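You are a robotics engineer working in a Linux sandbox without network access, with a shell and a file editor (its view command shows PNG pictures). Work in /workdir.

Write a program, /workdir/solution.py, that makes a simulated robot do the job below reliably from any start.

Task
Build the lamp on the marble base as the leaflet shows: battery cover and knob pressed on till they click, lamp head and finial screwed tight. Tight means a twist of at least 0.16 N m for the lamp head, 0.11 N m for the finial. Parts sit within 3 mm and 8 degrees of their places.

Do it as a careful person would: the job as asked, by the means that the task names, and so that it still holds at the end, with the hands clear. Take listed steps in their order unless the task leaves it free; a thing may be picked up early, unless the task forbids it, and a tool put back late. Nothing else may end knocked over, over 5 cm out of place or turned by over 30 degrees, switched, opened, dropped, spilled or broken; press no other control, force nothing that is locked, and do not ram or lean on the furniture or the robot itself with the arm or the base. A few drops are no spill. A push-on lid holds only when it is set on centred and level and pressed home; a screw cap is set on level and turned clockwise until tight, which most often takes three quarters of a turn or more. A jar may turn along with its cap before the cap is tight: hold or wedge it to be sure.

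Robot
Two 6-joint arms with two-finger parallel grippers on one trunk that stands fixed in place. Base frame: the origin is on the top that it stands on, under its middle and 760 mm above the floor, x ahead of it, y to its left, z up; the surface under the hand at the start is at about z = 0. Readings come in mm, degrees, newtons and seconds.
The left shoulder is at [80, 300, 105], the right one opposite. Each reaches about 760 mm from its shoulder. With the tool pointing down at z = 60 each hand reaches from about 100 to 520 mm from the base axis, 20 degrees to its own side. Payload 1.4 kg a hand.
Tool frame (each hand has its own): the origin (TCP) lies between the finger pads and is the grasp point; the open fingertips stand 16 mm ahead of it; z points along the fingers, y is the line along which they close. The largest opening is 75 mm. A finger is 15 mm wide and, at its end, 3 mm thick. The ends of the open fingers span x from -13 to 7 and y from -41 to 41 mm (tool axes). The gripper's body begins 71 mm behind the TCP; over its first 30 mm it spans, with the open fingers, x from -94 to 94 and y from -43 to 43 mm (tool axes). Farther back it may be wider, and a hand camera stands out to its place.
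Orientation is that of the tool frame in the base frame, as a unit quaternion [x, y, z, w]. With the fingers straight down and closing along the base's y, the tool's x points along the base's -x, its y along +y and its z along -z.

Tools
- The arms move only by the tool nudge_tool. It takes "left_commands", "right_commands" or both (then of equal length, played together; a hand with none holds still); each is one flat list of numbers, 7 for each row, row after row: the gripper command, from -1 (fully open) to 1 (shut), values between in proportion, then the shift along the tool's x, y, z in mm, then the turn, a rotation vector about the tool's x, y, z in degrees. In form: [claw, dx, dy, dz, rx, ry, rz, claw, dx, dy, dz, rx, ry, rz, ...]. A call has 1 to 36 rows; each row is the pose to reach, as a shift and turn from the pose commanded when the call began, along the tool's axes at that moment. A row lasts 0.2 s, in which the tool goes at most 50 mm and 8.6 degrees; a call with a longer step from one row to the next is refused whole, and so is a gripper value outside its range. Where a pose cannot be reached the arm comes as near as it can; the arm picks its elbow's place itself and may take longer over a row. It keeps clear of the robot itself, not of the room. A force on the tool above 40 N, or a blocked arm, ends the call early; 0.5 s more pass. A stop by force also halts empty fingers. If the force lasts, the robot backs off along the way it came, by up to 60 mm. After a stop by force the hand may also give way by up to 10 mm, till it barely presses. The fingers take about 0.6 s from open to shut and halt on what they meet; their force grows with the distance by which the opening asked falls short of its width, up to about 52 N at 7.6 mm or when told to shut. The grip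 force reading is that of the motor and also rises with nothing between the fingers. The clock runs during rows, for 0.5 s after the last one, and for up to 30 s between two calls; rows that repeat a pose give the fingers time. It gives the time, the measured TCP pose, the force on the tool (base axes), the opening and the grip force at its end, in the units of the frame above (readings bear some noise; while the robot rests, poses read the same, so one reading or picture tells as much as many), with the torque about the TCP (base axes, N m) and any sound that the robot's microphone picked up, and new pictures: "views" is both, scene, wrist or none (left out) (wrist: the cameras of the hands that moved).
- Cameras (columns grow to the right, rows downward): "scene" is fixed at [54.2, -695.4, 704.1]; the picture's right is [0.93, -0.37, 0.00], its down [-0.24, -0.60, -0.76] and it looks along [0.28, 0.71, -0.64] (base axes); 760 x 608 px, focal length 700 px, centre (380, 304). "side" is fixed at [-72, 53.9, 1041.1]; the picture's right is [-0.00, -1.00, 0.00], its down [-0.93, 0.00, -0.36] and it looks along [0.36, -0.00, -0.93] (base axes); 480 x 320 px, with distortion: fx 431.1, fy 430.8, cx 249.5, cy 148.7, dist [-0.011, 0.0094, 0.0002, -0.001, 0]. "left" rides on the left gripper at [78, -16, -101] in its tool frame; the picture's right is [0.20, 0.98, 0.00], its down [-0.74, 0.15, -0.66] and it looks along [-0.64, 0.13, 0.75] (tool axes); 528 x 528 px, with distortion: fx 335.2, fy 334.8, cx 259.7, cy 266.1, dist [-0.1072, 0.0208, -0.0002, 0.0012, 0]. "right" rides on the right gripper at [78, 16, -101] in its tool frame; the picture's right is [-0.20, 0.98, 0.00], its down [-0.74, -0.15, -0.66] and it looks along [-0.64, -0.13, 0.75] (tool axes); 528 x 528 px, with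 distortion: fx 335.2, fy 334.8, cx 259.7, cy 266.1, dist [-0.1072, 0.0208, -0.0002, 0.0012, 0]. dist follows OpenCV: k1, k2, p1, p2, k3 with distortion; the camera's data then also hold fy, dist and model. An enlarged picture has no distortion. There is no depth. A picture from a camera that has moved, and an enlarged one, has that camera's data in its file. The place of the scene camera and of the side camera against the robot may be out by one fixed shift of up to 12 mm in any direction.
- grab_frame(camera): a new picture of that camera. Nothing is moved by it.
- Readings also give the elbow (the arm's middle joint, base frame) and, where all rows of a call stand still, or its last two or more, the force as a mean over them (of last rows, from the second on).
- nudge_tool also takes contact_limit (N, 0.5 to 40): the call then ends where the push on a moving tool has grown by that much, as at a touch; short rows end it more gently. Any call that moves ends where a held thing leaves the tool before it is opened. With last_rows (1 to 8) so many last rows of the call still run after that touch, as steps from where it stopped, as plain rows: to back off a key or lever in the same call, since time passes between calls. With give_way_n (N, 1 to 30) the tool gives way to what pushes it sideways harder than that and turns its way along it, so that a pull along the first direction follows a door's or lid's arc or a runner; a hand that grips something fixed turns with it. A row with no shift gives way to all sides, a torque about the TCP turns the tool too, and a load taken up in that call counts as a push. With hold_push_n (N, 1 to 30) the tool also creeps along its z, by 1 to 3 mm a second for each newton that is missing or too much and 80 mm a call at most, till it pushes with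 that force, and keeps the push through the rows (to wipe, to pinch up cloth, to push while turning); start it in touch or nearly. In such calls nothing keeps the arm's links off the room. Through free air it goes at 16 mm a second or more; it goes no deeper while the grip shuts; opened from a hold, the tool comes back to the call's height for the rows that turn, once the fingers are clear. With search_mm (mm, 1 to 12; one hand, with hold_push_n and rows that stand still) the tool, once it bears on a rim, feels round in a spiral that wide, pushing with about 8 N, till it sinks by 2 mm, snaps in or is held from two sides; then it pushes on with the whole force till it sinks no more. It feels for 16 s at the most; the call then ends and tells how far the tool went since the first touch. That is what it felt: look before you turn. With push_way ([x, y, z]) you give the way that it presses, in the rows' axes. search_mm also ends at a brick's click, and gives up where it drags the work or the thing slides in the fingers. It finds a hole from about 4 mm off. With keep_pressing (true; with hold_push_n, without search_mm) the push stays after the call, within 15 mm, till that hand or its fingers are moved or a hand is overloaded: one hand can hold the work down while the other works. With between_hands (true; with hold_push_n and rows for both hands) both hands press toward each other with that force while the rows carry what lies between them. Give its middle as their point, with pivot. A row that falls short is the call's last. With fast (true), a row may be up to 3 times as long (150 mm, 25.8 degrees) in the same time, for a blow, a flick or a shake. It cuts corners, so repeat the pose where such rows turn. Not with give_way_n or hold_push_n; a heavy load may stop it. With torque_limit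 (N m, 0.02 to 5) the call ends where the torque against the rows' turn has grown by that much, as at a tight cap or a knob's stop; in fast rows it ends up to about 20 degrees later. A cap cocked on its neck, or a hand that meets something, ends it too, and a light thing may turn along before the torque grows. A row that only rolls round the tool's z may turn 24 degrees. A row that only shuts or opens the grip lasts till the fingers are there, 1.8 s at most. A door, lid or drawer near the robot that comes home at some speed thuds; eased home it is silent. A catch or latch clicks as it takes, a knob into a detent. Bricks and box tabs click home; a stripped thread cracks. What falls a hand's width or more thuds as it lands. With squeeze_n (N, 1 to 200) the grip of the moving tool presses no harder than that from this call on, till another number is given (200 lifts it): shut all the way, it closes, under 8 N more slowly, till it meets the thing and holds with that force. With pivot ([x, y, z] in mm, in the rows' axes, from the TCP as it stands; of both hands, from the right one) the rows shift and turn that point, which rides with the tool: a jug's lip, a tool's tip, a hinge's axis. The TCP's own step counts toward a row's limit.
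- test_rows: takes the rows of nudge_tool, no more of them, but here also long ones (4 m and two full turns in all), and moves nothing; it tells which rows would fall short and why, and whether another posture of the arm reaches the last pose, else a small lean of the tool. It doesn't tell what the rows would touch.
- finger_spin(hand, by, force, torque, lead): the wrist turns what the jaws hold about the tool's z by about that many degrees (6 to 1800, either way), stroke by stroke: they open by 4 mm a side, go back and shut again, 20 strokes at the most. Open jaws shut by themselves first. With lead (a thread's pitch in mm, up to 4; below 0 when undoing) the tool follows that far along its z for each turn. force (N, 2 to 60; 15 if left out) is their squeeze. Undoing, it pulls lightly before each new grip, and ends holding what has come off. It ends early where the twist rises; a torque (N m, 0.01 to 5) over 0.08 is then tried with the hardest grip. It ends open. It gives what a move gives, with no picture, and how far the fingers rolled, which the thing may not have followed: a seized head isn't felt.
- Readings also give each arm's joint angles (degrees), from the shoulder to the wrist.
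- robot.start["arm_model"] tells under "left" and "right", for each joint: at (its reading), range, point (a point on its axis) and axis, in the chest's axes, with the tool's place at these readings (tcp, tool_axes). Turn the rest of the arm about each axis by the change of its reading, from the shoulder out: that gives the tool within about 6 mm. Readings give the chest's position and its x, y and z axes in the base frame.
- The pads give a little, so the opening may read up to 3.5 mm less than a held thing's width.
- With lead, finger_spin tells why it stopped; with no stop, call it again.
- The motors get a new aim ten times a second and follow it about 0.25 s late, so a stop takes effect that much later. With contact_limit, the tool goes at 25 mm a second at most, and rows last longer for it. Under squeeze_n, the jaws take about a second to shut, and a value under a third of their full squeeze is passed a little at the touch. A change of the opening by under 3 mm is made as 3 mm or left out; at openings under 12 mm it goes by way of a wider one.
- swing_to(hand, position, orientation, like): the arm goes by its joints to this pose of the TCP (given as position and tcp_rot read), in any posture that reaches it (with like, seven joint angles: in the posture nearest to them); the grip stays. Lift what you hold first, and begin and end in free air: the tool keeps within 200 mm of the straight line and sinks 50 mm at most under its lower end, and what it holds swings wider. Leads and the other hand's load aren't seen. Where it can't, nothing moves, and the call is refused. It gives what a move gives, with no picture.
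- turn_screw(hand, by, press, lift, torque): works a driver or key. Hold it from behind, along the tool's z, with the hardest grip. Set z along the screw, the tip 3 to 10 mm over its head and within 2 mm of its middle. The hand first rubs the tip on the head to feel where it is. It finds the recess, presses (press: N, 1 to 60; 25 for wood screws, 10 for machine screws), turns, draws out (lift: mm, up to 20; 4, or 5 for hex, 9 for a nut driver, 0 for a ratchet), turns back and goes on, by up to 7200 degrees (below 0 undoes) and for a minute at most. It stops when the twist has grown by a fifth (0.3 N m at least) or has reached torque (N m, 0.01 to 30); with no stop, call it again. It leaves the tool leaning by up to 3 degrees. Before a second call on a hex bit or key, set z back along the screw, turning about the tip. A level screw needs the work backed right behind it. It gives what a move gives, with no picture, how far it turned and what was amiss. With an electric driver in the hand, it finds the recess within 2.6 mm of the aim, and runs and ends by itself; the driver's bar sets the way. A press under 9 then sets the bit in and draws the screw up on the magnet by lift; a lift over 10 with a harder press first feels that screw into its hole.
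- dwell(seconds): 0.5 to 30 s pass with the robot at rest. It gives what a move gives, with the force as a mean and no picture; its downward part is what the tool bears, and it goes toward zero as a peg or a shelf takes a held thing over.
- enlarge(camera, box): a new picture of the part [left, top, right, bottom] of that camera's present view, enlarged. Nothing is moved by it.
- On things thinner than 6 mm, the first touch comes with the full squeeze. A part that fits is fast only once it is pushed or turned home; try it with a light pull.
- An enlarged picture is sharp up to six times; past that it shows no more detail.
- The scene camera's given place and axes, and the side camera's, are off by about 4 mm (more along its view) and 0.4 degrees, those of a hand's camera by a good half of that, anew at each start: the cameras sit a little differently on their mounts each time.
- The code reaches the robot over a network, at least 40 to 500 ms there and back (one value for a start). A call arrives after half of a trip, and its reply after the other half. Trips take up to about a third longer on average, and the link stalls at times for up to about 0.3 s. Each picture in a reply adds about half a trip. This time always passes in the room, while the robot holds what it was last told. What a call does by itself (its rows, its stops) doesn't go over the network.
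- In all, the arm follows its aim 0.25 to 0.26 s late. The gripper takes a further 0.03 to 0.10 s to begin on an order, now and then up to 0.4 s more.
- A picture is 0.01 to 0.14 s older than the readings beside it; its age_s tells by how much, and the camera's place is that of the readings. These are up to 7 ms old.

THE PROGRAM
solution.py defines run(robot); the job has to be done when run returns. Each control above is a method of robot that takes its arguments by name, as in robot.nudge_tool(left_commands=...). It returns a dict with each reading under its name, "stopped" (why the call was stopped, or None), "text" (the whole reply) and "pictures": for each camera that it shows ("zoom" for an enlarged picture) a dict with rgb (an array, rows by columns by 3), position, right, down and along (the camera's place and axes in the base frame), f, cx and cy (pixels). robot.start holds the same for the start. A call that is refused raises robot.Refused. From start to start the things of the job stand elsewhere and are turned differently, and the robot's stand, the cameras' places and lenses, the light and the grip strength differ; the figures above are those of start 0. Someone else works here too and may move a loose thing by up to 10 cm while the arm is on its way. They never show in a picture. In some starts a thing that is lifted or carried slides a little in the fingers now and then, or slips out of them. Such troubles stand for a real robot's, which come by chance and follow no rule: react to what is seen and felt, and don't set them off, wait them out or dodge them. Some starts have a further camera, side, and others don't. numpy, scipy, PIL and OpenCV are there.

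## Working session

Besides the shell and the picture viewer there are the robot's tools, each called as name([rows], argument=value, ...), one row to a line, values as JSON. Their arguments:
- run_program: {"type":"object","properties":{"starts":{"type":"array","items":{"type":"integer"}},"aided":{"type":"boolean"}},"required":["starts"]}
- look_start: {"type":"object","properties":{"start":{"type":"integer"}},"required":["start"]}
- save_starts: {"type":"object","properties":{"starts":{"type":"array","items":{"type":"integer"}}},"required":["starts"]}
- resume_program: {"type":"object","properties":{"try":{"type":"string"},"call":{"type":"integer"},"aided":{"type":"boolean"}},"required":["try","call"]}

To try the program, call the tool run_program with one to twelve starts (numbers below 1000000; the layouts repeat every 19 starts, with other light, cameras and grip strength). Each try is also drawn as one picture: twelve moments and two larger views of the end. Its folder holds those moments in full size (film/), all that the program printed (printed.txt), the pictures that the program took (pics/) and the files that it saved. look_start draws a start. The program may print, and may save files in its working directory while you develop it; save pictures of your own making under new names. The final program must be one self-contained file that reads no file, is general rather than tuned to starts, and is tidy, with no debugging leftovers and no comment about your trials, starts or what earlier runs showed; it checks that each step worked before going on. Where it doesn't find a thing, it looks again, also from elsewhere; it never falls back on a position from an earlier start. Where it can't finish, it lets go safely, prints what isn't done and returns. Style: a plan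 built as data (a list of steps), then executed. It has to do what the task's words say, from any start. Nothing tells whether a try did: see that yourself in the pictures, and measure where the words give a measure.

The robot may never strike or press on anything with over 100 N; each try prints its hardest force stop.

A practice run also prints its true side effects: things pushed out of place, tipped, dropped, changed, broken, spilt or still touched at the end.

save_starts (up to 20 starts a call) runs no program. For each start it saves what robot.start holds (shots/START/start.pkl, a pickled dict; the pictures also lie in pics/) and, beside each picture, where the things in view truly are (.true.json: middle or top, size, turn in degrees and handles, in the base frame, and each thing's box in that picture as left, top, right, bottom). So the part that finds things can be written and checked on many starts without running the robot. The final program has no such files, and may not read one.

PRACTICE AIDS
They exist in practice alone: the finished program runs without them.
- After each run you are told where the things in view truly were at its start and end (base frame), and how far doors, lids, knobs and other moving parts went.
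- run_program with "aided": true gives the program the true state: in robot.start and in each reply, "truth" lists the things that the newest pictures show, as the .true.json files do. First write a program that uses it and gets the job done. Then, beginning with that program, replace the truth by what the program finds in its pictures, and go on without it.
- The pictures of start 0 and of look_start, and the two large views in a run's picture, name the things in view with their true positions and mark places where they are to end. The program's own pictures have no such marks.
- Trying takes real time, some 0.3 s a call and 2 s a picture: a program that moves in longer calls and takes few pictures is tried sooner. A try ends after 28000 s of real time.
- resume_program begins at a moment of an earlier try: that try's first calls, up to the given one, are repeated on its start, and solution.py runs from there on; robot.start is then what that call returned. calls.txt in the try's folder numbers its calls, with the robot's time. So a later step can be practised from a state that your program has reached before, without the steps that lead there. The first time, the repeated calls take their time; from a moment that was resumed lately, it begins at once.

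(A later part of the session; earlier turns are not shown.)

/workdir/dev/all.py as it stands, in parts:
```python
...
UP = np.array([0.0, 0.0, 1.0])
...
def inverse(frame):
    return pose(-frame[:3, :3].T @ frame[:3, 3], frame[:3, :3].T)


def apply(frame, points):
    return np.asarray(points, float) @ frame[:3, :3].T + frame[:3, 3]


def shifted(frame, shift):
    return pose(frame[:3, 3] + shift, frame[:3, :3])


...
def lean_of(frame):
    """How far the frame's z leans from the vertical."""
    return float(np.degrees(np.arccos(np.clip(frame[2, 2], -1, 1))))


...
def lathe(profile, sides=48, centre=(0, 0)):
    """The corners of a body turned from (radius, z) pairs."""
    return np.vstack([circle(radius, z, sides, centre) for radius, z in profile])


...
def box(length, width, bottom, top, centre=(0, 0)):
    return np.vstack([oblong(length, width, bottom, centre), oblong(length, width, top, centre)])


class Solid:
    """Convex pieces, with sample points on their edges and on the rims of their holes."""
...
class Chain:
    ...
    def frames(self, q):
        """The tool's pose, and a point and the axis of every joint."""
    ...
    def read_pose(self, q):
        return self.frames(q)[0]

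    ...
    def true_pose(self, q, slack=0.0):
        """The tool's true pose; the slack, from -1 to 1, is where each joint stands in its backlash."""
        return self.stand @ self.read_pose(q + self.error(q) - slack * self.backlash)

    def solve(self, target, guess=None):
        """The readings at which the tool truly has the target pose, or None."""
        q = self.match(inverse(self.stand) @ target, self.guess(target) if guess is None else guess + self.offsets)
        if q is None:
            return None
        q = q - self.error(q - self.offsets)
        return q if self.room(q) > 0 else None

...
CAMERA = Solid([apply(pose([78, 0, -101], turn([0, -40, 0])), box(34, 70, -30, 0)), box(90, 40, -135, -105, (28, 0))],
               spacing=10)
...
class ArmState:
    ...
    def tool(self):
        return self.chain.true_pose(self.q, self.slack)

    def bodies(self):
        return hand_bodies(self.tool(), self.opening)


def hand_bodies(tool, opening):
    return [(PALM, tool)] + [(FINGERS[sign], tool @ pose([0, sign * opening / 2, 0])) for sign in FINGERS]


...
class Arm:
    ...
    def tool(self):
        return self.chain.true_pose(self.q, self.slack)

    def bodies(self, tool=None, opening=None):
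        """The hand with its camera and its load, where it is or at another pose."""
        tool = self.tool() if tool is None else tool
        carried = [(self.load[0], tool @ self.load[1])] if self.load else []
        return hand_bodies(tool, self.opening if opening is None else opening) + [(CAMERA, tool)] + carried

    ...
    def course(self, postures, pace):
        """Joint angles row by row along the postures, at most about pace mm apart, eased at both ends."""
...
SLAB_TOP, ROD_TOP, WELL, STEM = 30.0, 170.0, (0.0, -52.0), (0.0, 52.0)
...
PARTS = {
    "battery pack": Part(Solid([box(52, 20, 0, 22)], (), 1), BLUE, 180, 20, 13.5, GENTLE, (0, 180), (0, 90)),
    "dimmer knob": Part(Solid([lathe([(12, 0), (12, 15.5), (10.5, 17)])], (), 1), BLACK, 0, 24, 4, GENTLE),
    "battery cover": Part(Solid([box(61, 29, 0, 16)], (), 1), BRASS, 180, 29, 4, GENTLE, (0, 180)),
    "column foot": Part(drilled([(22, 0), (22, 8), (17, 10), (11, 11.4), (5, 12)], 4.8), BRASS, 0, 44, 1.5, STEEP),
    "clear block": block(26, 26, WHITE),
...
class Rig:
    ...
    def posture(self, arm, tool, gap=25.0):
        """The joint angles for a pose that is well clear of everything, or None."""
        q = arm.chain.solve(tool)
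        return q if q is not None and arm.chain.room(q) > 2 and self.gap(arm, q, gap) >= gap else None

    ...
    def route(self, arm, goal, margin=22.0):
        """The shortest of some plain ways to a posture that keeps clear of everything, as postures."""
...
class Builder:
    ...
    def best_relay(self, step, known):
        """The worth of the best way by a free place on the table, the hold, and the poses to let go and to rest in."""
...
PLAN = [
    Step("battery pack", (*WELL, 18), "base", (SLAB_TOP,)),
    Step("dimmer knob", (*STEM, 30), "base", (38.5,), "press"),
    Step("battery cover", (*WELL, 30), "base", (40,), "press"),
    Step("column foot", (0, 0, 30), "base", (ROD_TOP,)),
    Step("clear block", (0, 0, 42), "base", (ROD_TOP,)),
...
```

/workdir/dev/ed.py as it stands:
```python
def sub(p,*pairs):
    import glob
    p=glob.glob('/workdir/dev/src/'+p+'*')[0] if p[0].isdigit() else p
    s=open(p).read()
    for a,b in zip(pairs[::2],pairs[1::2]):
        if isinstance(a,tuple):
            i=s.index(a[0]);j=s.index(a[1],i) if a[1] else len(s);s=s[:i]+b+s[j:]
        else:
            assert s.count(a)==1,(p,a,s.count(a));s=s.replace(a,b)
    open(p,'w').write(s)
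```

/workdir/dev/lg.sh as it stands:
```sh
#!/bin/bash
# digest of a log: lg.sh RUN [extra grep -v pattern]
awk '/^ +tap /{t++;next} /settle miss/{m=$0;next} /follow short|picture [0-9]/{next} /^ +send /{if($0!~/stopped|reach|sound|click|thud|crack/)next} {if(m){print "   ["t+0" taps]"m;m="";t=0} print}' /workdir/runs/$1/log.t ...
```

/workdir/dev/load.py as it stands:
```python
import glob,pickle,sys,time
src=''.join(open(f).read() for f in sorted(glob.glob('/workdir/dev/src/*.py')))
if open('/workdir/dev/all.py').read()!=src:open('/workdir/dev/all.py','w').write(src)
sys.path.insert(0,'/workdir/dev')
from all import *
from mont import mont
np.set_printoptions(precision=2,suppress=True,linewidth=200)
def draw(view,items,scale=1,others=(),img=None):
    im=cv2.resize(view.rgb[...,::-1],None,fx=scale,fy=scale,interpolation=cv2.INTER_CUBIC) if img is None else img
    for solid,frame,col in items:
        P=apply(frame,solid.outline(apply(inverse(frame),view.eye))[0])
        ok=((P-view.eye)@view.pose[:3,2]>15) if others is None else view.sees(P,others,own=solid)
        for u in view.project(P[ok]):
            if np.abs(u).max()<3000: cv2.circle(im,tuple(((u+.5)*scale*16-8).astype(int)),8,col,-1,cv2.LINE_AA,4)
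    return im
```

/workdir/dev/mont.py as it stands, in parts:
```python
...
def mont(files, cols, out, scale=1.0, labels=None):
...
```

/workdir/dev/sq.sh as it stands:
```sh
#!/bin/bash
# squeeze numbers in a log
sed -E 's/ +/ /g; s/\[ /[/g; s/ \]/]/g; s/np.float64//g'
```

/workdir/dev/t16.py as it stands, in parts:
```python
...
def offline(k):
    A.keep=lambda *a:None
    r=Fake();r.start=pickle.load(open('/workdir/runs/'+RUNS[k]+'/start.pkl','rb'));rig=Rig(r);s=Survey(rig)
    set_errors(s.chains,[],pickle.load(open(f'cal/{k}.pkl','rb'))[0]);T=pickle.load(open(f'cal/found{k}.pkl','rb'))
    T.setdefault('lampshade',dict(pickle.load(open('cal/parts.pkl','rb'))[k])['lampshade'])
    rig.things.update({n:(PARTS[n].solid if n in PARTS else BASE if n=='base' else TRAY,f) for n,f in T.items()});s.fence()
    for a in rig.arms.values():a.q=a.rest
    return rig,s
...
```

```bash
cd /workdir/dev && W=200 ./lg.sh 013_start1; ls ../runs/013_start2/film
```

```text
STEP lamp head
 way -13.971636693680603 ('right', 96, (-4.0)) relay -inf
 locate lamp head [-2.47 0.13 -0.81] [-0. 0. -0.16] support 0.66
 locate lamp head [0.74 0.67 0.01] [-0. 0. -0.39] support 0.61
 [1 taps] settle miss [1.14 0.75 1.02 -0.09 -0.47 0.29]
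 fingers right 26.0 38.9 18.2 [394.92 -196.75 32.79] 
 inspect lamp head [0.08 0.59 -0.56] [-0.04 0.41 -0.25] held y 0.23 support 0.65
 anchor [1.53 -1.61 -0.] support 0.31
 anchor [-1.99 -3.25 0.] support 0.47
 measure [4.09 2.92 -1.38] [-0.39 -0.42 -0.05] support [0.29 0.47] off [1.55 3.12 171.48] lean 1.7 
 [8 taps] settle miss [-0.33 0.16 5.3 1.32 -1.02 0.09]
 anchor [1.62 -1.6 0.] support 0.39
 anchor [0.13 -0.36 0.] support 0.42
 measure [-0.32 0.06 -1.88] [0.59 -0.28 -0.02] support [0.34 0.25] off [0.02 -0.1 166.32] lean 1.0 
 [12 taps] settle miss [-0.08 0.09 -1.4 0.7 -0.64 0.11]
 lowered [0.65 1.18 6.56] wanted [-0. -0. 0.]
 fingers right 75.8 47.2 0.1 [324.45 53.97 178.14] 
 anchor [-1.04 -0.04 -0.] support 0.41
 anchor [0.54 2.27 -0.] support 0.36
 CHECK lamp head [-0.02 1.59 3.94] [-0.25 0.51 0.] [(0.49), (0.18)]
CHECKPOINT 47 next step 12 [] wall 189 cpu 7
00_0s.png
01_6s.png
02_6s.png
03_13s.png
04_13s.png
05_24s.png
06_24s.png
07_31s.png
08_31s.png
09_40s.png
10_40s.png
11_42s.png
```

```bash
cd /workdir/dev && grep -c "click', 'thud'" ../runs/013_start6/solution.py; ls ../runs/013_start6/; ls ../runs/013_start6/pics | head -80 | tr '\n' ' '; cat data.py mont.py
```

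```text
1
calls.txt
ck106.pkl
ck31.pkl
ck74.pkl
film
film.png
log.txt
pics
printed.txt
solution.py
start.pkl
v002.jpg
v003.jpg
v004.jpg
v005.jpg
v006.jpg
v007.jpg
v008.jpg
v009.jpg
v010.jpg
v011.jpg
v012.jpg
v013.jpg
v014.jpg
v015.jpg
v016.jpg
v017.jpg
v018.jpg
v019.jpg
v020.jpg
v021.jpg
v022.jpg
v023.jpg
v024.jpg
v025.jpg
v026.jpg
v027.jpg
v028.jpg
v029.jpg
v030.jpg
views.pkl
000_left.json 000_left.png 000_right.json 000_right.png 000_scene.json 000_scene.png 000_side.json 000_side.png 011_zoom.json 011_zoom.png 013_zoom.json 013_zoom.png 019_zoom.json 019_zoom.png 026_zoom.json 026_zoom.png 027_zoom.json 027_zoom.png 029_zoom.json 029_zoom.png 030_zoom.json 030_zoom.png 039_zoom.json 039_zoom.png 040_zoom.json 040_zoom.png 043_zoom.json 043_zoom.png 045_zoom.json 045_zoom.png 049_zoom.json 049_zoom.png 053_zoom.json 053_zoom.png 055_zoom.json 055_zoom.png 059_zoom.json 059_zoom.png 061_zoom.json 061_zoom.png 065_zoom.json 065_zoom.png 066_zoom.json 066_zoom.png 092_zoom.json 092_zoom.png 093_zoom.json 093_zoom.png 096_zoom.json 096_zoom.png 098_zoom.json 098_zoom.png 102_zoom.json 102_zoom.png 106_zoom.json 106_zoom.png 107_zoom.json 107_zoom.png 111_zoom.json 111_zoom.png 112_zoom.json 112_zoom.png 130_zoom.json 130_zoom.png 131_zoom.json 131_zoom.png from load import *
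import all as A
A.log=lambda *a:None
def loadrun(run,calib=True):
    run='/workdir/runs/'+run
    start=pickle.load(open(run+'/start.pkl','rb'))
    try:sv=pickle.load(open(run+'/survey.pkl','rb'))
    except Exception: sv=None
    ch={h:Chain(start['arm_model'][h],pose(start['chest position'])) for h in('left','right')};V=[]
    with open(run+'/views.pkl','rb') as f:
        while True:
            try:d=pickle.load(f)
            except EOFError:break
            if run.split('/')[-1][:3]=='009':d['states']={h:(q,sl/np.maximum([.135,0,0,0,.09,.07],1e-9),o) for h,(q,sl,o) in d['states'].items()}
            st={h:ArmState(ch[h],*d['states'][h]) for h in ch};p={**d['picture'],'rgb':cv2.imdecode(d['picture']['rgb'],1)}
            v=View(p,st[d['side']],list(st.values()));v.side=d['side'];v.truth=d['truth'];v.picture=p;V.append(v)
            if d['errors'] is not None: err=d['errors']
    for k,r in RUNS.items():
        if run.endswith('/'+r) and calib:sv['errors'],sv['things']=pickle.load(open(f'/workdir/dev/cal/{k}.pkl','rb'))
    if calib:set_errors(list(ch.values()),V,sv['errors'] if sv else err)
    return start,sv,ch,V
def crop(v,c,w,items,size=400,others=None):
    u=v.project(np.array(c,float));h=w/2*v.focal[0]/np.linalg.norm(c-v.eye);s=size/2/h
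    M=np.array([[s,0,size/2-s*u[0]],[0,s,size/2-s*u[1]]]);im=cv2.warpAffine(np.ascontiguousarray(v.rgb[...,::-1]),M,(size,size),flags=cv2.INTER_CUBIC)
    for solid,frame,col in items:
        P=apply(frame,solid.outline(apply(inverse(frame),v.eye))[0])
        if others is not None:P=P[v.sees(P,others,own=solid)]
        for p in v.project(P)@M[:,:2].T+M[:,2]:
            if np.abs(p).max()<3000:cv2.circle(im,tuple((p*16).astype(int)),12,col,-1,cv2.LINE_AA,4)
    return im
G=(0,255,0)
RUNS={k:('009' if k in(0,2,13) else '010' if k<10 else '011')+f'_start{k}' for k in range(19)}
import sys, cv2, numpy as np
def mont(files, cols, out, scale=1.0, labels=None):
    ims=[cv2.imread(f) if isinstance(f,str) else f for f in files]
    ims=[cv2.resize(i,None,fx=scale,fy=scale,interpolation=cv2.INTER_AREA if scale<1 else cv2.INTER_CUBIC) for i in ims]
    h=max(i.shape[0] for i in ims); w=max(i.shape[1] for i in ims)
    rows=(len(ims)+cols-1)//cols
    M=np.zeros((rows*h,cols*w,3),np.uint8)
    for k,i in enumerate(ims):
        r,c=divmod(k,cols); M[r*h:r*h+i.shape[0],c*w:c*w+i.shape[1]]=i
        if labels: cv2.putText(M,str(labels[k]),(c*w+4,r*h+18),0,0.55,(0,0,0),3); cv2.putText(M,str(labels[k]),(c*w+4,r*h+18),0,0.55,(0,255,255),1)
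    cv2.imwrite(out,M)
if __name__=='__main__':
    import os
    out=sys.argv[1]; cols=int(sys.argv[2]); sc=float(sys.argv[3]); fs=sys.argv[4:]
    mont(fs,cols,out,sc,[os.path.basename(f) for f in fs])
```

```bash
cd /workdir/dev && P=../runs/013_start6/pics; python3 mont.py m.jpg 3 0.8 $P/039_zoom.png $P/040_zoom.png $P/092_zoom.png $P/093_zoom.png $P/130_zoom.png $P/131_zoom.png; python3 -c "
import cv2;print(cv2.imread('$P/039_zoom.png').shape)"
```

```text
(528, 528, 3)
```

View /workdir/dev/m.jpg

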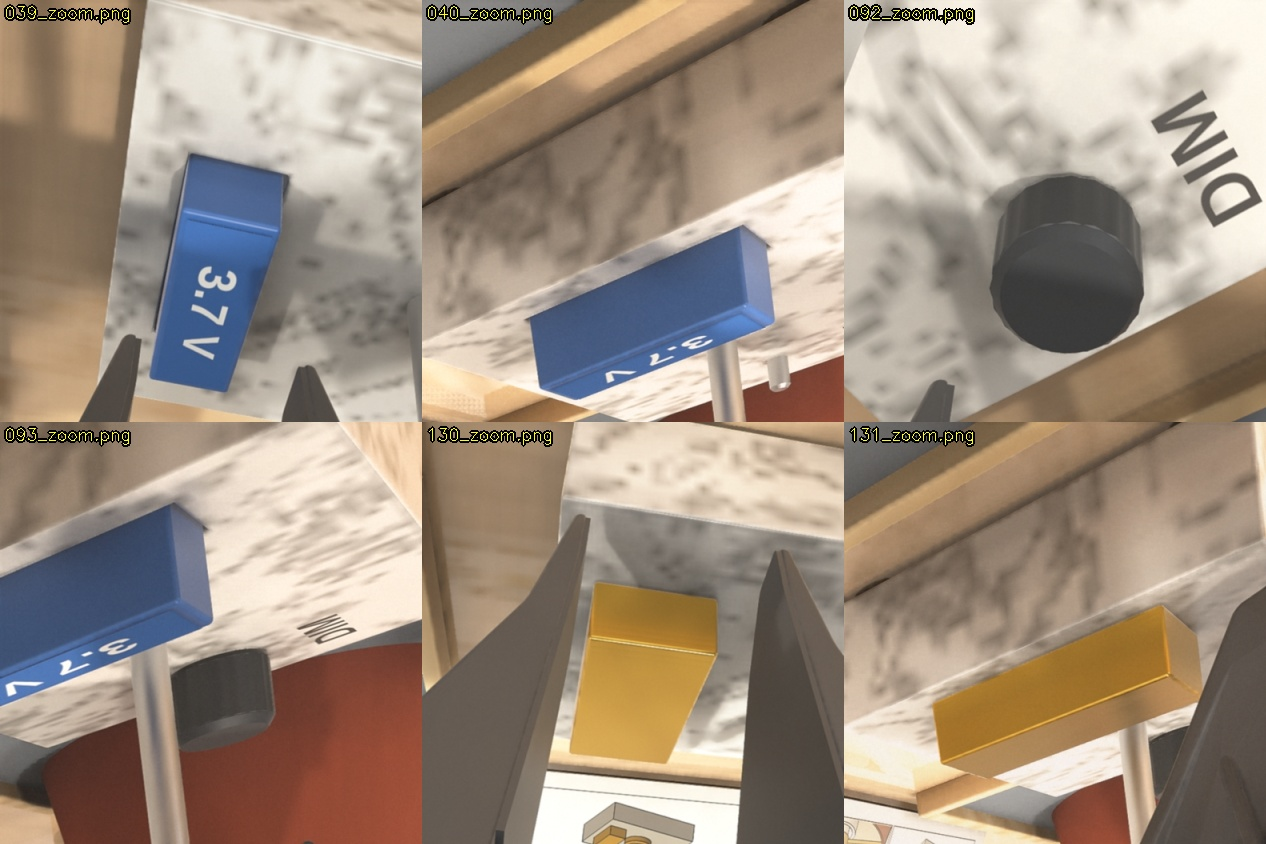

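```bash
cd /workdir && sed -n 50,62p runs/013_start6/calls.txt | tr '\n' ';'; grep -n "send left" runs/013_start6/log.txt | sed -n 28,48p | dev/sq.sh | cut -c1-170; cat > solution.py <<'E'
import numpy as np
def run(robot):
    std=None
    def show(r):
        print([l for l in r['text'].splitlines() if not l.startswith(('right_','chest','left_tcp','left_joint','left_elbow','left_torque'))], [k for k in r if not k.startswith(('right_','left_','chest'))])
    show(robot.start)
    show(robot.nudge_tool(left_commands=[1,0,0,0,0,0,0]*6, squeeze_n=200))
    d=[np.sin(np.radians(8)),0,np.cos(np.radians(8))]
    for f in (10,20,30):
        show(robot.nudge_tool(left_commands=[1,0,0,0,0,0,0]*15, hold_push_n=f, push_way=d))
    show(robot.nudge_tool(left_commands=[0,0,0,0,0,0,0]*3))
E
```

```text
50 102.6 s nudge_tool;51 102.8 s enlarge;52 103.0 s enlarge;53 104.8 s nudge_tool;54 106.3 s nudge_tool;55 107.7 s nudge_tool;56 109.2 s nudge_tool;57 110.6 s nudge_tool;58 112.0 s nudge_tool;59 113.5 s nudge_tool;60 115.0 s nudge_tool;61 116.6 s nudge_tool;62 118.4 s nudge_tool;132: send left 4 106.3 [386.84 81.23 66.] lag [0.04 0.02 -0.01 0.08 -0.19 0.3] F [0.9, -0.6, -0.2] 23.0 
135: send left 4 107.7 [386.71 81.03 66.03] lag [-0.05 0.01 -0. -0.01 -0.09 0.] F [-0.1, -0.2, -0.5] 23.0 
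139: send left 4 109.2 [386.13 81.39 57.78] lag [0.04 0.87 -0.18 0.04 -0.02 0.57] F [-3.1, 1.9, -0.9] 23.0 
142: send left 4 110.6 [386.46 81.11 58.37] lag [-0.03 -2.11 0.19 -0.2 -0.09 -0.11] F [0.6, -0.2, -1.6] 23.0 
145: send left 4 112.0 [386.64 80.98 60.37] lag [0.02 -0.21 -0.08 0.02 -0.09 -0.] F [0.3, 0.2, -0.2] 23.0 
148: send left 4 113.5 [386.57 81.02 60.37] lag [-0. -0.26 0.06 -0.04 -0.1 0.01] F [2.8, -1.7, -0.1] 23.0 
152: send left 4 115.0 [386.64 81.1 59.7] lag [0.18 -0.06 0.18 -0.79 -0. -0.6] F [-0.7, -0.4, -0.1] 23.0 
155: send left 5 116.6 [386.89 81.63 56.37] lag [0.14 -1.9 1.53 -1.82 0.8 -0.08] F [2.1, -3.4, 1.3] 23.0 
159: send left 4 119.9 [386.43 81.82 55.73] lag [0.04 1.52 0.96 0.26 0.63 -0.18] F [-0.8, -0.2, 2.0] 22.8 
161: send left 4 121.3 [385.93 82.13 54.44] lag [0.03 2.78 1.8 0.76 1.25 -0.27] F [-1.9, 1.4, 7.3] 22.8 
163: send left 4 122.8 [385.09 82.35 53.41] lag [-0.01 4.08 2.66 1.14 1.84 -0.36] F [-1.4, 0.4, 12.7] 22.8 
165: send left 4 124.2 [384.92 82.27 51.61] lag [-0.04 5.21 3.58 1.77 2.47 -0.36] F [1.1, -1.1, 19.5] 22.8 
167: send left 4 125.7 [383.18 83.37 49.67] lag [0.03 6.56 4.14 2.2 3.1 -0.44] F [1.2, -0.6, 21.2] 22.8 
169: send left 4 127.1 [382.31 83.95 45.06] lag [0.03 7.28 5.01 2.68 3.72 -0.53] F [0.1, -0.3, 24.4] 22.8 
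171: send left 4 128.5 [382.09 84.13 40.96] lag [0.02 8.03 5.97 3.3 4.34 -0.62] F [1.9, -0.9, 28.4] 22.8 
173: send left 5 130.2 [385.77 81.76 51.06] lag [-0.02 -0.43 0.1 -0.26 -0.01 -0.08] F [-1.5, 2.1, -1.8] 22.8 
175: send left 7 133.5 [385.72 81.29 95.66] lag [0.01 -1.51 -1.26 0.85 -0.02 0.02] F [0.1, 0.2, -1.5] 30.7 
185: send left 29 141.6 [285.09 225.86 67.39] lag [-0.42 -1.19 0.99 -0.87 -0.81 -1.17] F [2.3, -1.2, 1.5] 41.8 
189: send left 7 143.9 [284.96 226.34 27.5] lag [-0.01 0.54 0.84 -0.86 -0.2 -0.72] F [0.2, 0.0, 1.0] 41.8 
195: send left 7 149.1 [283.51 226.61 66.5] lag [0.01 -0.93 -1.29 0.65 0.01 0.03] F [0.4, 0.1, -1.8] 28.8 
199: send left 30 156.8 [383.09 14.87 297.66] lag [2.93 29.53 2.45 2.42 3.35 12.78] F [-2.3, 3.8, -4.2] 28.8 
```

resume_program(try="013_start6", call=61)

```text
start 6: the program ran to its end; ended at 132 s after 5 calls; force stops 0; side effects: none; picture: runs/014_start6/film.png
truly, at the start (base frame, mm): column foot middle [322.0, -214.0, 11.0], turned -92.0 degrees; clear block middle [357.0, -300.0, 18.0], turned 50.0 degrees; spacer ring middle [271.0, -244.0, 10.0], turned -106.0 degrees; amber block middle [504.0, -128.0, 17.0], turned -20.0 degrees; spacer ring middle [391.0, -162.0, 10.0], turned 77.0 degrees; green block middle [490.0, -280.0, 15.0], turned 104.0 degrees; spacer ring middle [348.0, -370.0, 5.0], turned -55.0 degrees; red bead middle [505.0, -337.0, 9.0], turned 119.0 degrees; battery pack middle [289.0, 302.0, 16.0], turned 9.0 degrees; diffuser tube middle [235.0, 171.0, 26.0], turned -84.0 degrees; lampshade middle [420.0, 278.0, 49.0], turned -87.0 degrees; battery cover middle [295.0, 218.0, 13.0], turned -177.0 degrees; dimmer knob middle [244.0, 331.0, 14.0], turned -83.0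 degrees; lamp head middle [480.0, -211.0, 19.0], turned 17.0 degrees; finial middle [239.0, 390.0, 12.0], turned -28.0 degrees; lamp parts tray middle [346.0, 253.0, 6.0], turned -84.0 degrees
truly, at the end (base frame, mm): column foot middle [322.0, -214.0, 11.0], turned -92.0 degrees; clear block middle [357.0, -300.0, 18.0], turned 50.0 degrees; spacer ring middle [271.0, -244.0, 10.0], turned -106.0 degrees; amber block middle [504.0, -128.0, 17.0], turned -20.0 degrees; spacer ring middle [391.0, -162.0, 10.0], turned 77.0 degrees; green block middle [490.0, -280.0, 15.0], turned 104.0 degrees; spacer ring middle [348.0, -370.0, 5.0], turned -55.0 degrees; red bead middle [505.0, -337.0, 9.0], turned 119.0 degrees; battery pack middle [407.0, -29.0, 38.0], turned -83.0 degrees; diffuser tube middle [235.0, 171.0, 26.0], turned -84.0 degrees; lampshade middle [420.0, 278.0, 49.0], turned -87.0 degrees; battery cover middle [295.0, 218.0, 13.0], turned -177.0 degrees; dimmer knob middle [396.0, 75.0, 41.0], turned -120.0 degrees; lamp head middle [480.0, -211.0, 19.0], turned 17.0 degrees; finial middle [239.0, 390.0, 12.0], turned -28.0 degrees; marble lamp base middle [402.0, 23.0, 85.0], turned -84.0 degrees
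['time_s: 116.6', 'left_position: [394.4, 66.5, 59.8]', 'left_wrist_force: [2.3, -2.4, 2.2]', 'left_opening: 23.0', 'left_grip_force: 16.1', "left joints allow a turn about the tool's z of: [210.0, -30.0]"] ['stopped', 'text', 'time_s', "left joints allow a turn about the tool's z of", 'pictures', 'arm_model']
['time_s: 118.4', 'left_position: [394.5, 67.3, 60.0]', 'left_wrist_force: [0.9, -0.7, 0.4]', 'left_mean force: [1.4, -1.92, 0.86]', 'left_opening: 22.8', 'left_grip_force: 57.4', "left joints allow a turn about the tool's z of: [210.0, -30.0]"] ['stopped', 'text', 'time_s', "left joints allow a turn about the tool's z of", 'pictures']
['time_s: 122.0', 'left_position: [394.2, 66.7, 58.0]', 'left_wrist_force: [0.9, -1.4, 10.4]', 'left_mean force: [1.07, -1.37, 7.77]', 'left_opening: 22.8', 'left_grip_force: 57.1', "left joints allow a turn about the tool's z of: [210.0, -30.0]"] ['stopped', 'text', 'time_s', "left joints allow a turn about the tool's z of", 'pictures']
['time_s: 125.7', 'left_position: [393.6, 66.3, 54.9]', 'left_wrist_force: [-0.7, 1.5, 21.0]', 'left_mean force: [-0.3, 0.37, 17.04]', 'left_opening: 22.8', 'left_grip_force: 58.3', "left joints allow a turn about the tool's z of: [210.0, -30.0]", 'heard: snap'] ['stopped', 'text', 'time_s', "left joints allow a turn about the tool's z of", 'heard', 'pictures']
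['time_s: 129.3', 'left_position: [393.2, 66.1, 50.2]', 'left_wrist_force: [-4.1, 3.8, 28.8]', 'left_mean force: [-2.98, 2.94, 26.71]', 'left_opening: 22.8', 'left_grip_force: 57.9', "left joints allow a turn about the tool's z of: [210.0, -30.0]"] ['stopped', 'text', 'time_s', "left joints allow a turn about the tool's z of", 'pictures']
['time_s: 132.0', 'left_position: [393.2, 66.5, 57.9]', 'left_wrist_force: [0.2, -0.2, -0.6]', 'left_mean force: [0.02, 0.11, 0.28]', 'left_opening: 37.9', 'left_grip_force: 0.0', "left joints allow a turn about the tool's z of: [210.0, -30.0]"] ['stopped', 'text', 'time_s', "left joints allow a turn about the tool's z of", 'pictures']
```

```bash
cd /workdir/dev; grep "send" ../runs/013_start2/log.txt | ./sq.sh | tail -4 | cut -c1-200; python3 - <<'E'
import cv2,numpy as np
from mont import mont
ims=[cv2.imread('/workdir/runs/013_start2/film/'+f) for f in('08_31s.png','09_40s.png','11_42s.png')]
print(ims[0].shape)
mont([i[40:440,280:680] for i in ims],3,'m.jpg',1.1)
E
```

```text
 send left 30 40.1 [323.66 196.99 114.5] lag [17.57 14.57 -4.2 -12.63 4.24 13.52] F [2.8, -0.7, 20.4] 51.5 
 send left 9 41.7 [321.59 153.94 116.3] lag [11.54 10.81 -2.41 -15.15 -1.46 12.12] F [1.9, -1.2, 2.7] 51.5 stopped in row 5 (left hand): the arm was blocked (forearm on something outside); the command
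 self.send([*commands, commands[-1]], **options)
 File "solution.py", line 706, in send
(400, 640, 3)
```

View /workdir/dev/m.jpg

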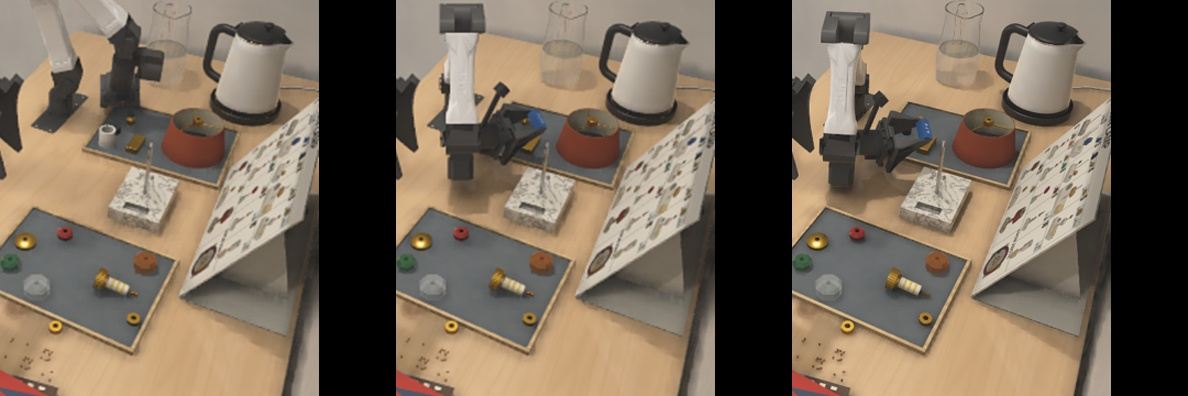

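```bash
cd /workdir/dev && cat load.py; cat > t20.py <<'E'
from t16 import *
rig,s=offline(2);b=Builder(rig,s);a=rig.arms['left'];c=a.chain
print(c.at,c.limits.T);T=inverse(c.tool);print(apply(T,c.points),c.axes@c.tool[:3,:3])
r=b.best_relay(PLAN[0],{});h=r[1]
f=b.things['battery pack'][1];q0=c.solve(shifted(f@h.grip,40*UP));q1=c.solve(shifted(r[2]@h.grip,32*UP));print(q0,q1,r[2],r[3])
a.q=q0;a.load=PARTS['battery pack'].solid,inverse(h.grip);del b.things['battery pack'];R=rig.route(a,q1);print(R)
for q in a.course(R,28)[::3]:t,p,_=c.frames(q);print(q.round(),t[:3,3].round(),p[3].round(),p[4].round())
E
OMP_NUM_THREADS=1 python3 t20.py
```

```text
import glob,pickle,sys,time
src=''.join(open(f).read() for f in sorted(glob.glob('/workdir/dev/src/*.py')))
if open('/workdir/dev/all.py').read()!=src:open('/workdir/dev/all.py','w').write(src)
sys.path.insert(0,'/workdir/dev')
from all import *
from mont import mont
np.set_printoptions(precision=2,suppress=True,linewidth=200)
def draw(view,items,scale=1,others=(),img=None):
    im=cv2.resize(view.rgb[...,::-1],None,fx=scale,fy=scale,interpolation=cv2.INTER_CUBIC) if img is None else img
    for solid,frame,col in items:
        P=apply(frame,solid.outline(apply(inverse(frame),view.eye))[0])
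        ok=((P-view.eye)@view.pose[:3,2]>15) if others is None else view.sees(P,others,own=solid)
        for u in view.project(P[ok]):
            if np.abs(u).max()<3000: cv2.circle(im,tuple(((u+.5)*scale*16-8).astype(int)),8,col,-1,cv2.LINE_AA,4)
    return im
[ 0.69 25.09 76.61 78.79 89.22  1.09] [[-148.  -88.    2.  -88.    2. -118.]
 [ 173.  118.  175.   88.  178.  118.]]
[[ 337.39   10.26   52.07]
 [ 317.76    9.27   11.  ]
 [ 208.      3.96 -229.03]
 [ -43.98   -0.96 -240.31]
 [ -83.54   -0.73 -166.26]
 [ -44.05    0.02 -131.01]] [[-0.01  0.01  1.  ]
 [-0.02  1.   -0.01]
 [-0.02  1.   -0.01]
 [-0.02  1.   -0.01]
 [-1.   -0.02  0.  ]
 [ 0.   -0.   -1.  ]]
[-16.51 -20.2  144.02  62.49 112.39 -78.96] [ 75.67  44.32 117.02  73.22 161.27 -36.3 ] [[  0.5    0.73   0.47 287.05]
 [ -0.87   0.42   0.27 111.1 ]
 [  0.    -0.54   0.84   5.45]
 [  0.     0.     0.     1.  ]] [[  0.5    0.87   0.   290.82]
 [ -0.87   0.5    0.   113.27]
 [  0.     0.     1.     0.  ]
 [  0.     0.     0.     1.  ]]
[array([ 75.67,  44.32, 117.02,  73.22, 161.27, -36.3 ])]
[-16. -20. 144.  63. 113. -79.] [161. 437.  58.] [221. 345. 266.] [251. 354. 188.]
[ -9. -15. 142.  63. 116. -75.] [178. 432.  62.] [242. 328. 261.] [267. 332. 181.]
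[ -1.  -9. 140.  64. 121. -72.] [199. 423.  67.] [263. 304. 253.] [283. 304. 172.]
[  7.  -4. 137.  65. 125. -68.] [220. 410.  71.] [280. 274. 244.] [294. 273. 161.]
[ 14.   1. 135.  66. 129. -65.] [242. 393.  75.] [291. 240. 233.] [299. 238. 149.]
[ 22.   7. 133.  67. 133. -61.] [263. 370.  77.] [297. 203. 219.] [299. 202. 135.]
[ 30.  12. 130.  68. 137. -57.] [281. 342.  78.] [296. 164. 204.] [293. 166. 120.]
[ 38.  18. 128.  69. 141. -54.] [295. 310.  78.] [287. 124. 187.] [280. 130. 104.]
[ 45.  23. 126.  70. 145. -50.] [305. 273.  76.] [271.  85. 168.] [260.  96.  86.]
[ 53.  29. 124.  71. 149. -47.] [309. 233.  72.] [248.  49. 148.] [235.  66.  67.]
[ 61.  34. 121.  72. 153. -43.] [305. 192.  66.] [217.  16. 126.] [204.  40.  47.]
[ 69.  39. 119.  72. 158. -40.] [295. 149.  59.] [181. -11. 103.] [169.  20.  25.]
[ 75.  44. 117.  73. 161. -36.] [280. 115.  51.] [146. -28.  82.] [137.   8.   7.]
```

```bash
cd /workdir/dev && cat c2.py d4.py; python3 - <<'E'
from ed import sub
sub('25', '''PALM = Solid([box(101, 82, -88, -64, (-43.5, 0)), lathe([(29, -195), (29, -88)], 12, (-45, 0)),
              box(60, 60, -205, -133, (-113, 0))], spacing=10)''',
'''PALM = Solid([box(101, 82, -88, -64, (-43.5, 0)), lathe([(29, -195), (29, -88)], 12, (-45, 0))], spacing=10)''',
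'FOREARM = Solid(', '''WRIST = Solid([box(60, 62, -205, -133, (-113, 0)), box(85, 90, -272, -195, (-55, 0))], spacing=15)
FOREARM = Solid(''',
'''        return hand_bodies(self.tool(), self.opening)
''','''        return hand_bodies(self.tool(), self.opening) + [(WRIST, self.chain.wrist(self.q))]
''')
sub('20','''    def forearm(self, q):''','''    def wrist(self, q):
        """The pose of the wrist, which is the one that the tool would have with the last two joints straight."""
        return self.stand @ self.read_pose(np.r_[(q + self.offsets)[:4], 90, 0])

    def forearm(self, q):''')
sub('45','''        """The hand and the forearm in a posture."""
        return self.bodies(self.chain.true_pose(q)) + [(FOREARM, self.chain.forearm(q))]''',
'''        """The hand, the wrist and the forearm in a posture."""
        return self.bodies(self.chain.true_pose(q)) + [(WRIST, self.chain.wrist(q)), (FOREARM, self.chain.forearm(q))]''',
'''"".join(str(value) for key, value in reply.items() if "sound" in key)''','''str(reply.get("heard", ""))''',
('''[(k, v) for k, v in self.reply.items() if 'reach' in k''',"  # DEV\n            if self.reply[\"stopped\"]"),'''[(k, v) for k, v in self.reply.items() if not k.startswith(('left', 'right', 'chest', 'stopped', 'text', 'time_s', 'pictures', 'truth'))] or '')''',
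'''[(k, v) for k, v in self.reply.items() if 'sound' in k] or \'\'''','''self.reply.get('heard', '')''')
sub('55','''        body_gap = clearance([palm, (CAMERA, tool)], things, min(20, apply(tool, CAMERA.corners)[:, 2].min()))''',
'''        body = [palm, (CAMERA, tool), (WRIST, arm.chain.wrist(q))]
        body_gap = clearance(body, things, min(20, lowest(body)))''',
'''        lowest = min(apply(frame, solid.corners)[:, 2].min() for solid, frame in links)
''','',
'min(enough, lowest))','min(enough, lowest(links)))',
'''for solid, frame in things], 8)
        if finger_gap < 0.8:''','''for solid, frame in things], 8)
        if min(finger_gap, lowest(fingers)) < 0.8:''')
sub('58','''            lowest = apply(frame, solid.corners)[:, 2].min()
''','','[0, 2] - lowest) * UP)','[0, 2] - lowest([(solid, frame)])) * UP)')
sub('10','def clearance(','''def lowest(bodies):
    return min(apply(frame, solid.corners)[:, 2].min() for solid, frame in bodies)


def clearance(''')
sub('50','= 30.0, 170.0','= 32.0, 170.0','box(110, 150, 0, SLAB_TOP)','box(110, 150, 2, SLAB_TOP)')
E
sed -i 's/stopped|reach|sound|click|thud|crack/stopped|reach|heard|\\[\\(/' lg.sh
```

```text
from c1 import *
from gold6 import mk
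def views_of(k,errors=None):
    D=pickle.load(open(f'gold/{k}.pkl','rb'));ch={h:Chain(D['model'][h],pose(D['chest'])) for h in SIDES};V=[]
    for d in D['views']:
        v=View.__new__(View);v.__dict__.update(d);v.state=ArmState(ch[d['side']],d['q'],d['slack'],75);V.append(v)
    e,T=pickle.load(open(f'cal/{k}.pkl','rb'));set_errors(list(ch.values()),V,e if errors is None else errors);return D,ch,V,e,T
def tri(V,D):
    obs=D['obs'];m,P=ray_misses(V,obs[:,:4]);ok=np.linalg.norm(m,axis=1)<2.5;m,P=ray_misses(V,obs[ok,:4]);j=obs[ok,1].astype(int)
    js=[a for a in np.unique(j) if (j==a).sum()>3];return np.array([P[j==a][0] for a in js]),D['X'][js],np.median(np.linalg.norm(m,axis=1))
if __name__=='__main__':
  for k in range(19):
    D,ch,V,e,T=views_of(k);P,X,m=tri(V,D)
    x=refine(lambda x:(apply(standing([x[0],x[1],0],x[2]),X)-P)[:,:2].ravel(),[20,20,3],[5,3,2,2]);E=P-apply(standing([x[0],x[1],0],x[2]),X)
    L=X[:,1]>T['base'][1,3];s=''
    for g in(L,~L):
        Aa=np.c_[np.ones(g.sum()),(X[g,:2]-X[g,:2].mean(0))/100];c=np.linalg.lstsq(Aa,E[g],rcond=None)[0]
        s+=f' | mean {c[0].round(1)} dz/100 {c[1:,2].round(1)} scale {np.diag(c[1:,:2]).round(1)} rms {np.std(E[g]-Aa@c):.1f}'
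    print(k,round(m,2),s)
from data import *
TP=pickle.load(open('cal/parts.pkl','rb'))
for k in map(int,sys.argv[1:]):
    start,sv,ch,V=loadrun(RUNS[k]);V=V[2:32];T={n:(BASE if n=='base' else TRAY,f) for n,f in sv['things'].items()}
    t0=time.time();f=Finder(T,V);miss=f.find(list(PARTS));s=''
    def err(p,F):return min(np.linalg.norm(apply(F,p.solid.middle)-apply(G,p.solid.middle)) for m,G in TP[k] if PARTS[m] is p)
    for n,p in PARTS.items():
        good=[x for x,q,F in f.seen if q is p and n in T and F is T[n][1]];bad=[x for x,q,F in f.seen if q is p and err(p,F)>8]
        s+=f" {n.split()[0][:3]}{n.split()[-1][0]} {100*max(good,default=0):.0f}/{100*max(bad,default=0):.0f}"+('' if n in T and err(p,T[n][1])<5.5 else f' !!{err(p,T[n][1]):.0f}' if n in T else ' !!none')+(f'(lying {T[n][1][:3,2]@dict(TP[k])[n][:3,2]:.1f})' if n in T and n!='lamp head' and lean_of(T[n][1])>20 else '')
    print(k,round(time.time()-t0),s,flush=True)
    pickle.dump({n:F for n,(_,F) in T.items()},open(f'cal/found{k}.pkl','wb'))
```

```bash
cd /workdir/dev && cat c1.py; cp -r cal cal_old; python3 - <<'E'
from load import *
TP=pickle.load(open('cal/parts.pkl','rb'))
for k in range(19):
    T=pickle.load(open(f'cal/found{k}.pkl','rb'))
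    print(k,T['base'][:2,3].round(),[(n,F[:3,3].round().tolist(),round(lean_of(F))) for n,F in T.items() if lean_of(F)>10 and n!='lamp head' or (k,n) in((8,'dimmer knob'),(9,'red bead'),(11,'third ring'))])
E
```

```text
"""offline re-calibration of the stored surveys with the present source; judged on the part sightings"""
from data import *
import os
class R: pass
def recal(k):
    start,sv,ch,V=loadrun(RUNS[k],False);D=pickle.load(open(f'gold/{k}.pkl','rb'))
    rig=R();rig.things={'base':(BASE,sv['things']['base'])};rig.arms={h:R() for h in ch}
    for h in ch:rig.arms[h].chain=ch[h]
    s=Survey(rig);s.views=V[2:32];A.track_features=lambda v:D['rows']
    rows,points=s.match_features();s.find_base(points);s.level(rows,[4,2.5]);s.find_trays();s.level(rows,[3,2,1.5])
    return start,sv,ch,V,s,D
def judge(V,D):
    obs=D['obs'];X=D['X'];oi,oj=obs[:,0].astype(int),obs[:,1].astype(int)
    def res(x):
        Y=apply(standing([x[0],x[1],0],x[2]),X)
        return np.concatenate([(V[i].project(Y[j])-u)*np.linalg.norm(Y[j]-V[i].eye)/335 for i,j,u in zip(oi,oj,obs[:,2:4])])
    x=refine(res,[20,20,3],[5,3,2,1,1]);return x,np.percentile(np.linalg.norm(res(x).reshape(-1,2),axis=1),[50,80,95])
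if __name__=='__main__':
  for k in map(int,sys.argv[1:]):
    t0=time.time();start,sv,ch,V,s,D=recal(k);x,p=judge(V[2:],D)
    os.makedirs('cal',exist_ok=True);pickle.dump((s.errors,{n:f for n,(_,f) in s.rig.things.items()}),open(f'cal/{k}.pkl','wb'))
    print(k,x,p,'sift',np.median(np.abs(ray_misses(s.views,D['rows'])[0])).round(2),[round(support(s.views,*t,1),2) for t in s.rig.things.values()],round(time.time()-t0),flush=True)
0 [412.  44.] []
1 [332.  62.] []
2 [404.  72.] [('battery pack', [174.0, 434.0, 10.0], 90)]
3 [394.  23.] []
4 [397. -54.] []
5 [409. -25.] []
6 [394.  29.] []
7 [386.  59.] []
8 [418. -41.] [('dimmer knob', [255.0, 287.0, 5.0], 1)]
9 [377. 127.] [('red bead', [530.0, -187.0, 5.0], 1)]
10 [390. -47.] []
11 [424.  30.] [('third ring', [246.0, -256.0, 6.0], 0)]
12 [397.   6.] []
13 [392. -88.] []
14 [420. -35.] []
15 [399.   6.] []
16 [401. -22.] []
17 [425.  34.] []
18 [377.  -1.] []
```

```bash
cd /workdir/dev && export OMP_NUM_THREADS=1; python3 -c "import load"; (python3 c1.py 0 1 2 3 4 5 6 7 8 9 > a.txt & python3 c1.py 10 11 12 13 14 15 16 17 18 > b.txt; wait); cat a.txt b.txt | ./sq.sh
```

```text
0 [1.39 -0.1 -0.96] [1.06 2.34 3.63] sift 0.14 [(0.66), (0.54), (0.71)] 60
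1 [-6.6 2.37 -0.86] [0.88 1.84 2.74] sift 0.13 [(0.68), (0.55), (0.68)] 52
2 [12.78 -1.24 0.18] [1.45 2.24 2.78] sift 0.19 [(0.65), (0.56), (0.7)] 55
3 [6.8 0.57 0.64] [1.39 2.56 3.72] sift 0.17 [(0.64), (0.55), (0.68)] 54
4 [5.68 -0.29 0.59] [1.29 2.06 2.79] sift 0.16 [(0.65), (0.55), (0.71)] 58
5 [13.66 0.46 0.85] [1.54 2.27 3.21] sift 0.15 [(0.65), (0.54), (0.67)] 60
6 [-8.44 2.49 0.35] [1.05 1.88 3.3] sift 0.13 [(0.65), (0.57), (0.69)] 58
7 [-1.46 -5.07 2.24] [1.4 2.29 2.73] sift 0.17 [(0.65), (0.52), (0.7)] 59
8 [-1. -1.58 1.91] [1.73 3.53 6.48] sift 0.28 [(0.63), (0.55), (0.69)] 58
9 [-1.91 -1.14 0.84] [0.89 1.44 2.67] sift 0.15 [(0.65), (0.55), (0.69)] 57
10 [-5.85 0.46 -1.23] [1.61 2.43 4.39] sift 0.16 [(0.65), (0.57), (0.69)] 59
11 [4.89 0.68 0.25] [1.26 2.21 2.92] sift 0.14 [(0.65), (0.55), (0.69)] 60
12 [7.77 0.13 -1.2] [1.07 2.36 3.95] sift 0.14 [(0.67), (0.58), (0.72)] 54
13 [3.53 -4.93 0.74] [1.28 1.8 2.55] sift 0.16 [(0.66), (0.56), (0.69)] 55
14 [-0.19 0.53 0.21] [1.39 2.33 3.33] sift 0.11 [(0.66), (0.54), (0.7)] 57
15 [4.49 -3.82 2.04] [1.21 2.16 3.14] sift 0.16 [(0.66), (0.57), (0.73)] 57
16 [5.13 -4.64 -0.74] [1.12 1.95 3.59] sift 0.16 [(0.65), (0.53), (0.7)] 57
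17 [4.67 2.28 -0.18] [1.04 2.21 3.26] sift 0.13 [(0.64), (0.56), (0.67)] 60
18 [-5.22 2.63 -1.18] [1.07 2.24 3.62] sift 0.14 [(0.66), (0.57), (0.66)] 56
```

```bash
cd /workdir/dev && export OMP_NUM_THREADS=1; python3 c2.py | ./sq.sh | head -10; echo; mv cal cal_new; mv cal_old cal; python3 c2.py | ./sq.sh | head -10; mv cal cal_old; mv cal_new cal
```

```text
0 0.34 | mean [-0.3 1.9 0.6] dz/100 [-0.1 -0.3] scale [0.3 0.] rms 0.2 | mean [0.2 -0.7 0.7] dz/100 [-0.1 -0.2] scale [0.3 0.4] rms 0.2
1 0.29 | mean [-0.1 1.5 0.2] dz/100 [-0.6 -0.1] scale [-0.1 0.5] rms 0.3 | mean [0. -0.6 0.4] dz/100 [-0. -0.] scale [0.2 0.2] rms 0.2
2 0.56 | mean [-0.2 2.4 -0.4] dz/100 [7.6 5.9] scale [-5.7 5.5] rms 0.0 | mean [0.1 -0.4 0.5] dz/100 [0.1 0.1] scale [0.4 0.4] rms 0.3
3 0.44 | mean [-0.1 2.1 0.2] dz/100 [0.6 0.] scale [0.7 0.7] rms 0.6 | mean [0. -0.7 0.3] dz/100 [-0. -0.2] scale [0.3 0.2] rms 0.3
4 0.44 | mean [-0.2 1.5 0.7] dz/100 [0.2 -0.4] scale [1. 0.5] rms 0.3 | mean [0.1 -0.8 0.4] dz/100 [-0.5 0.] scale [0.5 0.5] rms 0.4
5 0.31 | mean [-0.2 1.9 0.1] dz/100 [1.3 0.6] scale [0.2 0.4] rms 0.0 | mean [0.1 -0.3 0.3] dz/100 [-0.2 -0.5] scale [0.5 0.7] rms 0.5
6 0.32 | mean [-0.3 2.5 0.1] dz/100 [1.3 -0.2] scale [-0.4 0.5] rms 0.1 | mean [0.1 -0.5 0.6] dz/100 [0.3 -0.2] scale [0.2 0.2] rms 0.3
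7 0.38 | mean [0. 0. 0.] dz/100 [0. 0.] scale [0. 0.] rms nan | mean [0.1 -0. 0.3] dz/100 [0.9 0.4] scale [0.5 0.1] rms 0.9
8 0.61 | mean [-0.2 2.4 0.9] dz/100 [0.4 0.1] scale [0.3 -0.1] rms 0.0 | mean [0.2 -0.6 -1.2] dz/100 [-1.1 2.8] scale [0.6 1.] rms 1.4
9 0.32 | mean [-0.3 2.7 -1.3] dz/100 [8.4 3.4] scale [0.7 -2.6] rms 0.0 | mean [0.1 -0.4 0.4] dz/100 [-0. -0.2] scale [0.3 0.3] rms 0.4

0 0.38 | mean [-0.4 2.4 0.3] dz/100 [-0.3 -0.3] scale [0.5 0.1] rms 0.2 | mean [0.2 -0.8 0.5] dz/100 [-0.3 -0.3] scale [0.4 0.4] rms 0.2
1 0.33 | mean [-0.1 1.9 0.] dz/100 [-0.7 0.1] scale [0.1 0.4] rms 0.3 | mean [0.1 -0.7 -0.] dz/100 [-0.1 -0.] scale [0.2 0.2] rms 0.2
2 0.59 | mean [-0.2 3.1 -0.5] dz/100 [7.7 6.] scale [-5.5 5.7] rms 0.0 | mean [0.1 -0.4 0.4] dz/100 [-0.1 0.1] scale [0.5 0.3] rms 0.3
3 0.42 | mean [-0.1 2.4 -0.1] dz/100 [-0. -0.3] scale [0.9 0.4] rms 0.5 | mean [0.1 -0.8 0.1] dz/100 [-0.2 -0.2] scale [0.4 0.3] rms 0.3
4 0.52 | mean [-0.1 1.3 0.5] dz/100 [-0.3 -0.2] scale [1.3 0.5] rms 0.3 | mean [0.1 -0.7 -0.2] dz/100 [-1.3 0.2] scale [0.2 0.4] rms 0.4
5 0.29 | mean [-0.2 2.2 -0.5] dz/100 [1.2 0.6] scale [0.3 0.5] rms 0.0 | mean [0.1 -0.3 -0.2] dz/100 [-0.2 -0.5] scale [0.5 0.8] rms 0.5
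6 0.32 | mean [-0.3 3.3 -0.3] dz/100 [1.3 -0.1] scale [-0.3 0.5] rms 0.1 | mean [0.1 -0.5 0.3] dz/100 [0.2 -0.2] scale [0.3 0.2] rms 0.3
7 0.39 | mean [0. 0. 0.] dz/100 [0. 0.] scale [0. 0.] rms nan | mean [0.1 -0. -0.1] dz/100 [0.8 0.4] scale [0.6 0.1] rms 0.9
8 0.53 | mean [-0.4 2.2 0.3] dz/100 [0.2 0.1] scale [0.3 0.] rms 0.0 | mean [0.2 -0.6 -1.8] dz/100 [-0.9 2.6] scale [0.5 0.9] rms 1.4
9 0.3 | mean [-0.4 3.4 -1.7] dz/100 [9. 3.6] scale [0.8 -2.8] rms 0.0 | mean [0.1 -0.4 -0.] dz/100 [-0.1 -0.4] scale [0.4 0.4] rms 0.4/workdir/dev/c2.py:17: RuntimeWarning: Mean of empty slice.
  Aa=np.c_[np.ones(g.sum()),(X[g,:2]-X[g,:2].mean(0))/100];c=np.linalg.lstsq(Aa,E[g],rcond=None)[0]
numpy/_core/_methods.py:136: RuntimeWarning: invalid value encountered in divide
  ret = um.true_divide(
numpy/_core/_methods.py:222: RuntimeWarning: Degrees of freedom <= 0 for slice
  ret = _var(a, axis=axis, dtype=dtype, out=out, ddof=ddof,
numpy/_core/_methods.py:180: RuntimeWarning: invalid value encountered in divide
  arrmean = um.true_divide(arrmean, div, out=arrmean,
numpy/_core/_methods.py:214: RuntimeWarning: invalid value encountered in scalar divide
  ret = ret.dtype.type(ret / rcount)
/workdir/dev/c2.py:17: RuntimeWarning: Mean of empty slice.
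  Aa=np.c_[np.ones(g.sum()),(X[g,:2]-X[g,:2].mean(0))/100];c=np.linalg.lstsq(Aa,E[g],rcond=None)[0]
numpy/_core/_methods.py:136: RuntimeWarning: invalid value encountered in divide
  ret = um.true_divide(
numpy/_core/_methods.py:222: RuntimeWarning: Degrees of freedom <= 0 for slice
  ret = _var(a, axis=axis, dtype=dtype, out=out, ddof=ddof,
numpy/_core/_methods.py:180: RuntimeWarning: invalid value encountered in divide
  arrmean = um.true_divide(arrmean, div, out=arrmean,
numpy/_core/_methods.py:214: RuntimeWarning: invalid value encountered in scalar divide
  ret = ret.dtype.type(ret / rcount)
```

```bash
cd /workdir/dev && export OMP_NUM_THREADS=1; (nohup python3 d4.py $(seq 0 18) > a.txt 2>&1 &); P=../runs/013_start10; ls $P/*.jpg | tr '\n' ' ' | sed 's/..\/runs\/013_start10\///g'; python3 mont.py m.jpg 3 0.8 $P/v016.jpg $P/v017.jpg $P/v019.jpg ../runs/013_start1/v005.jpg ../runs/013_start1/v006.jpg ../runs/013_start1/v009.jpg
```

```text
v002.jpg v003.jpg v004.jpg v005.jpg v006.jpg v007.jpg v008.jpg v009.jpg v010.jpg v011.jpg v012.jpg v013.jpg v014.jpg v015.jpg v016.jpg v017.jpg v018.jpg v019.jpg v020.jpg v021.jpg v022.jpg v023.jpg 
```

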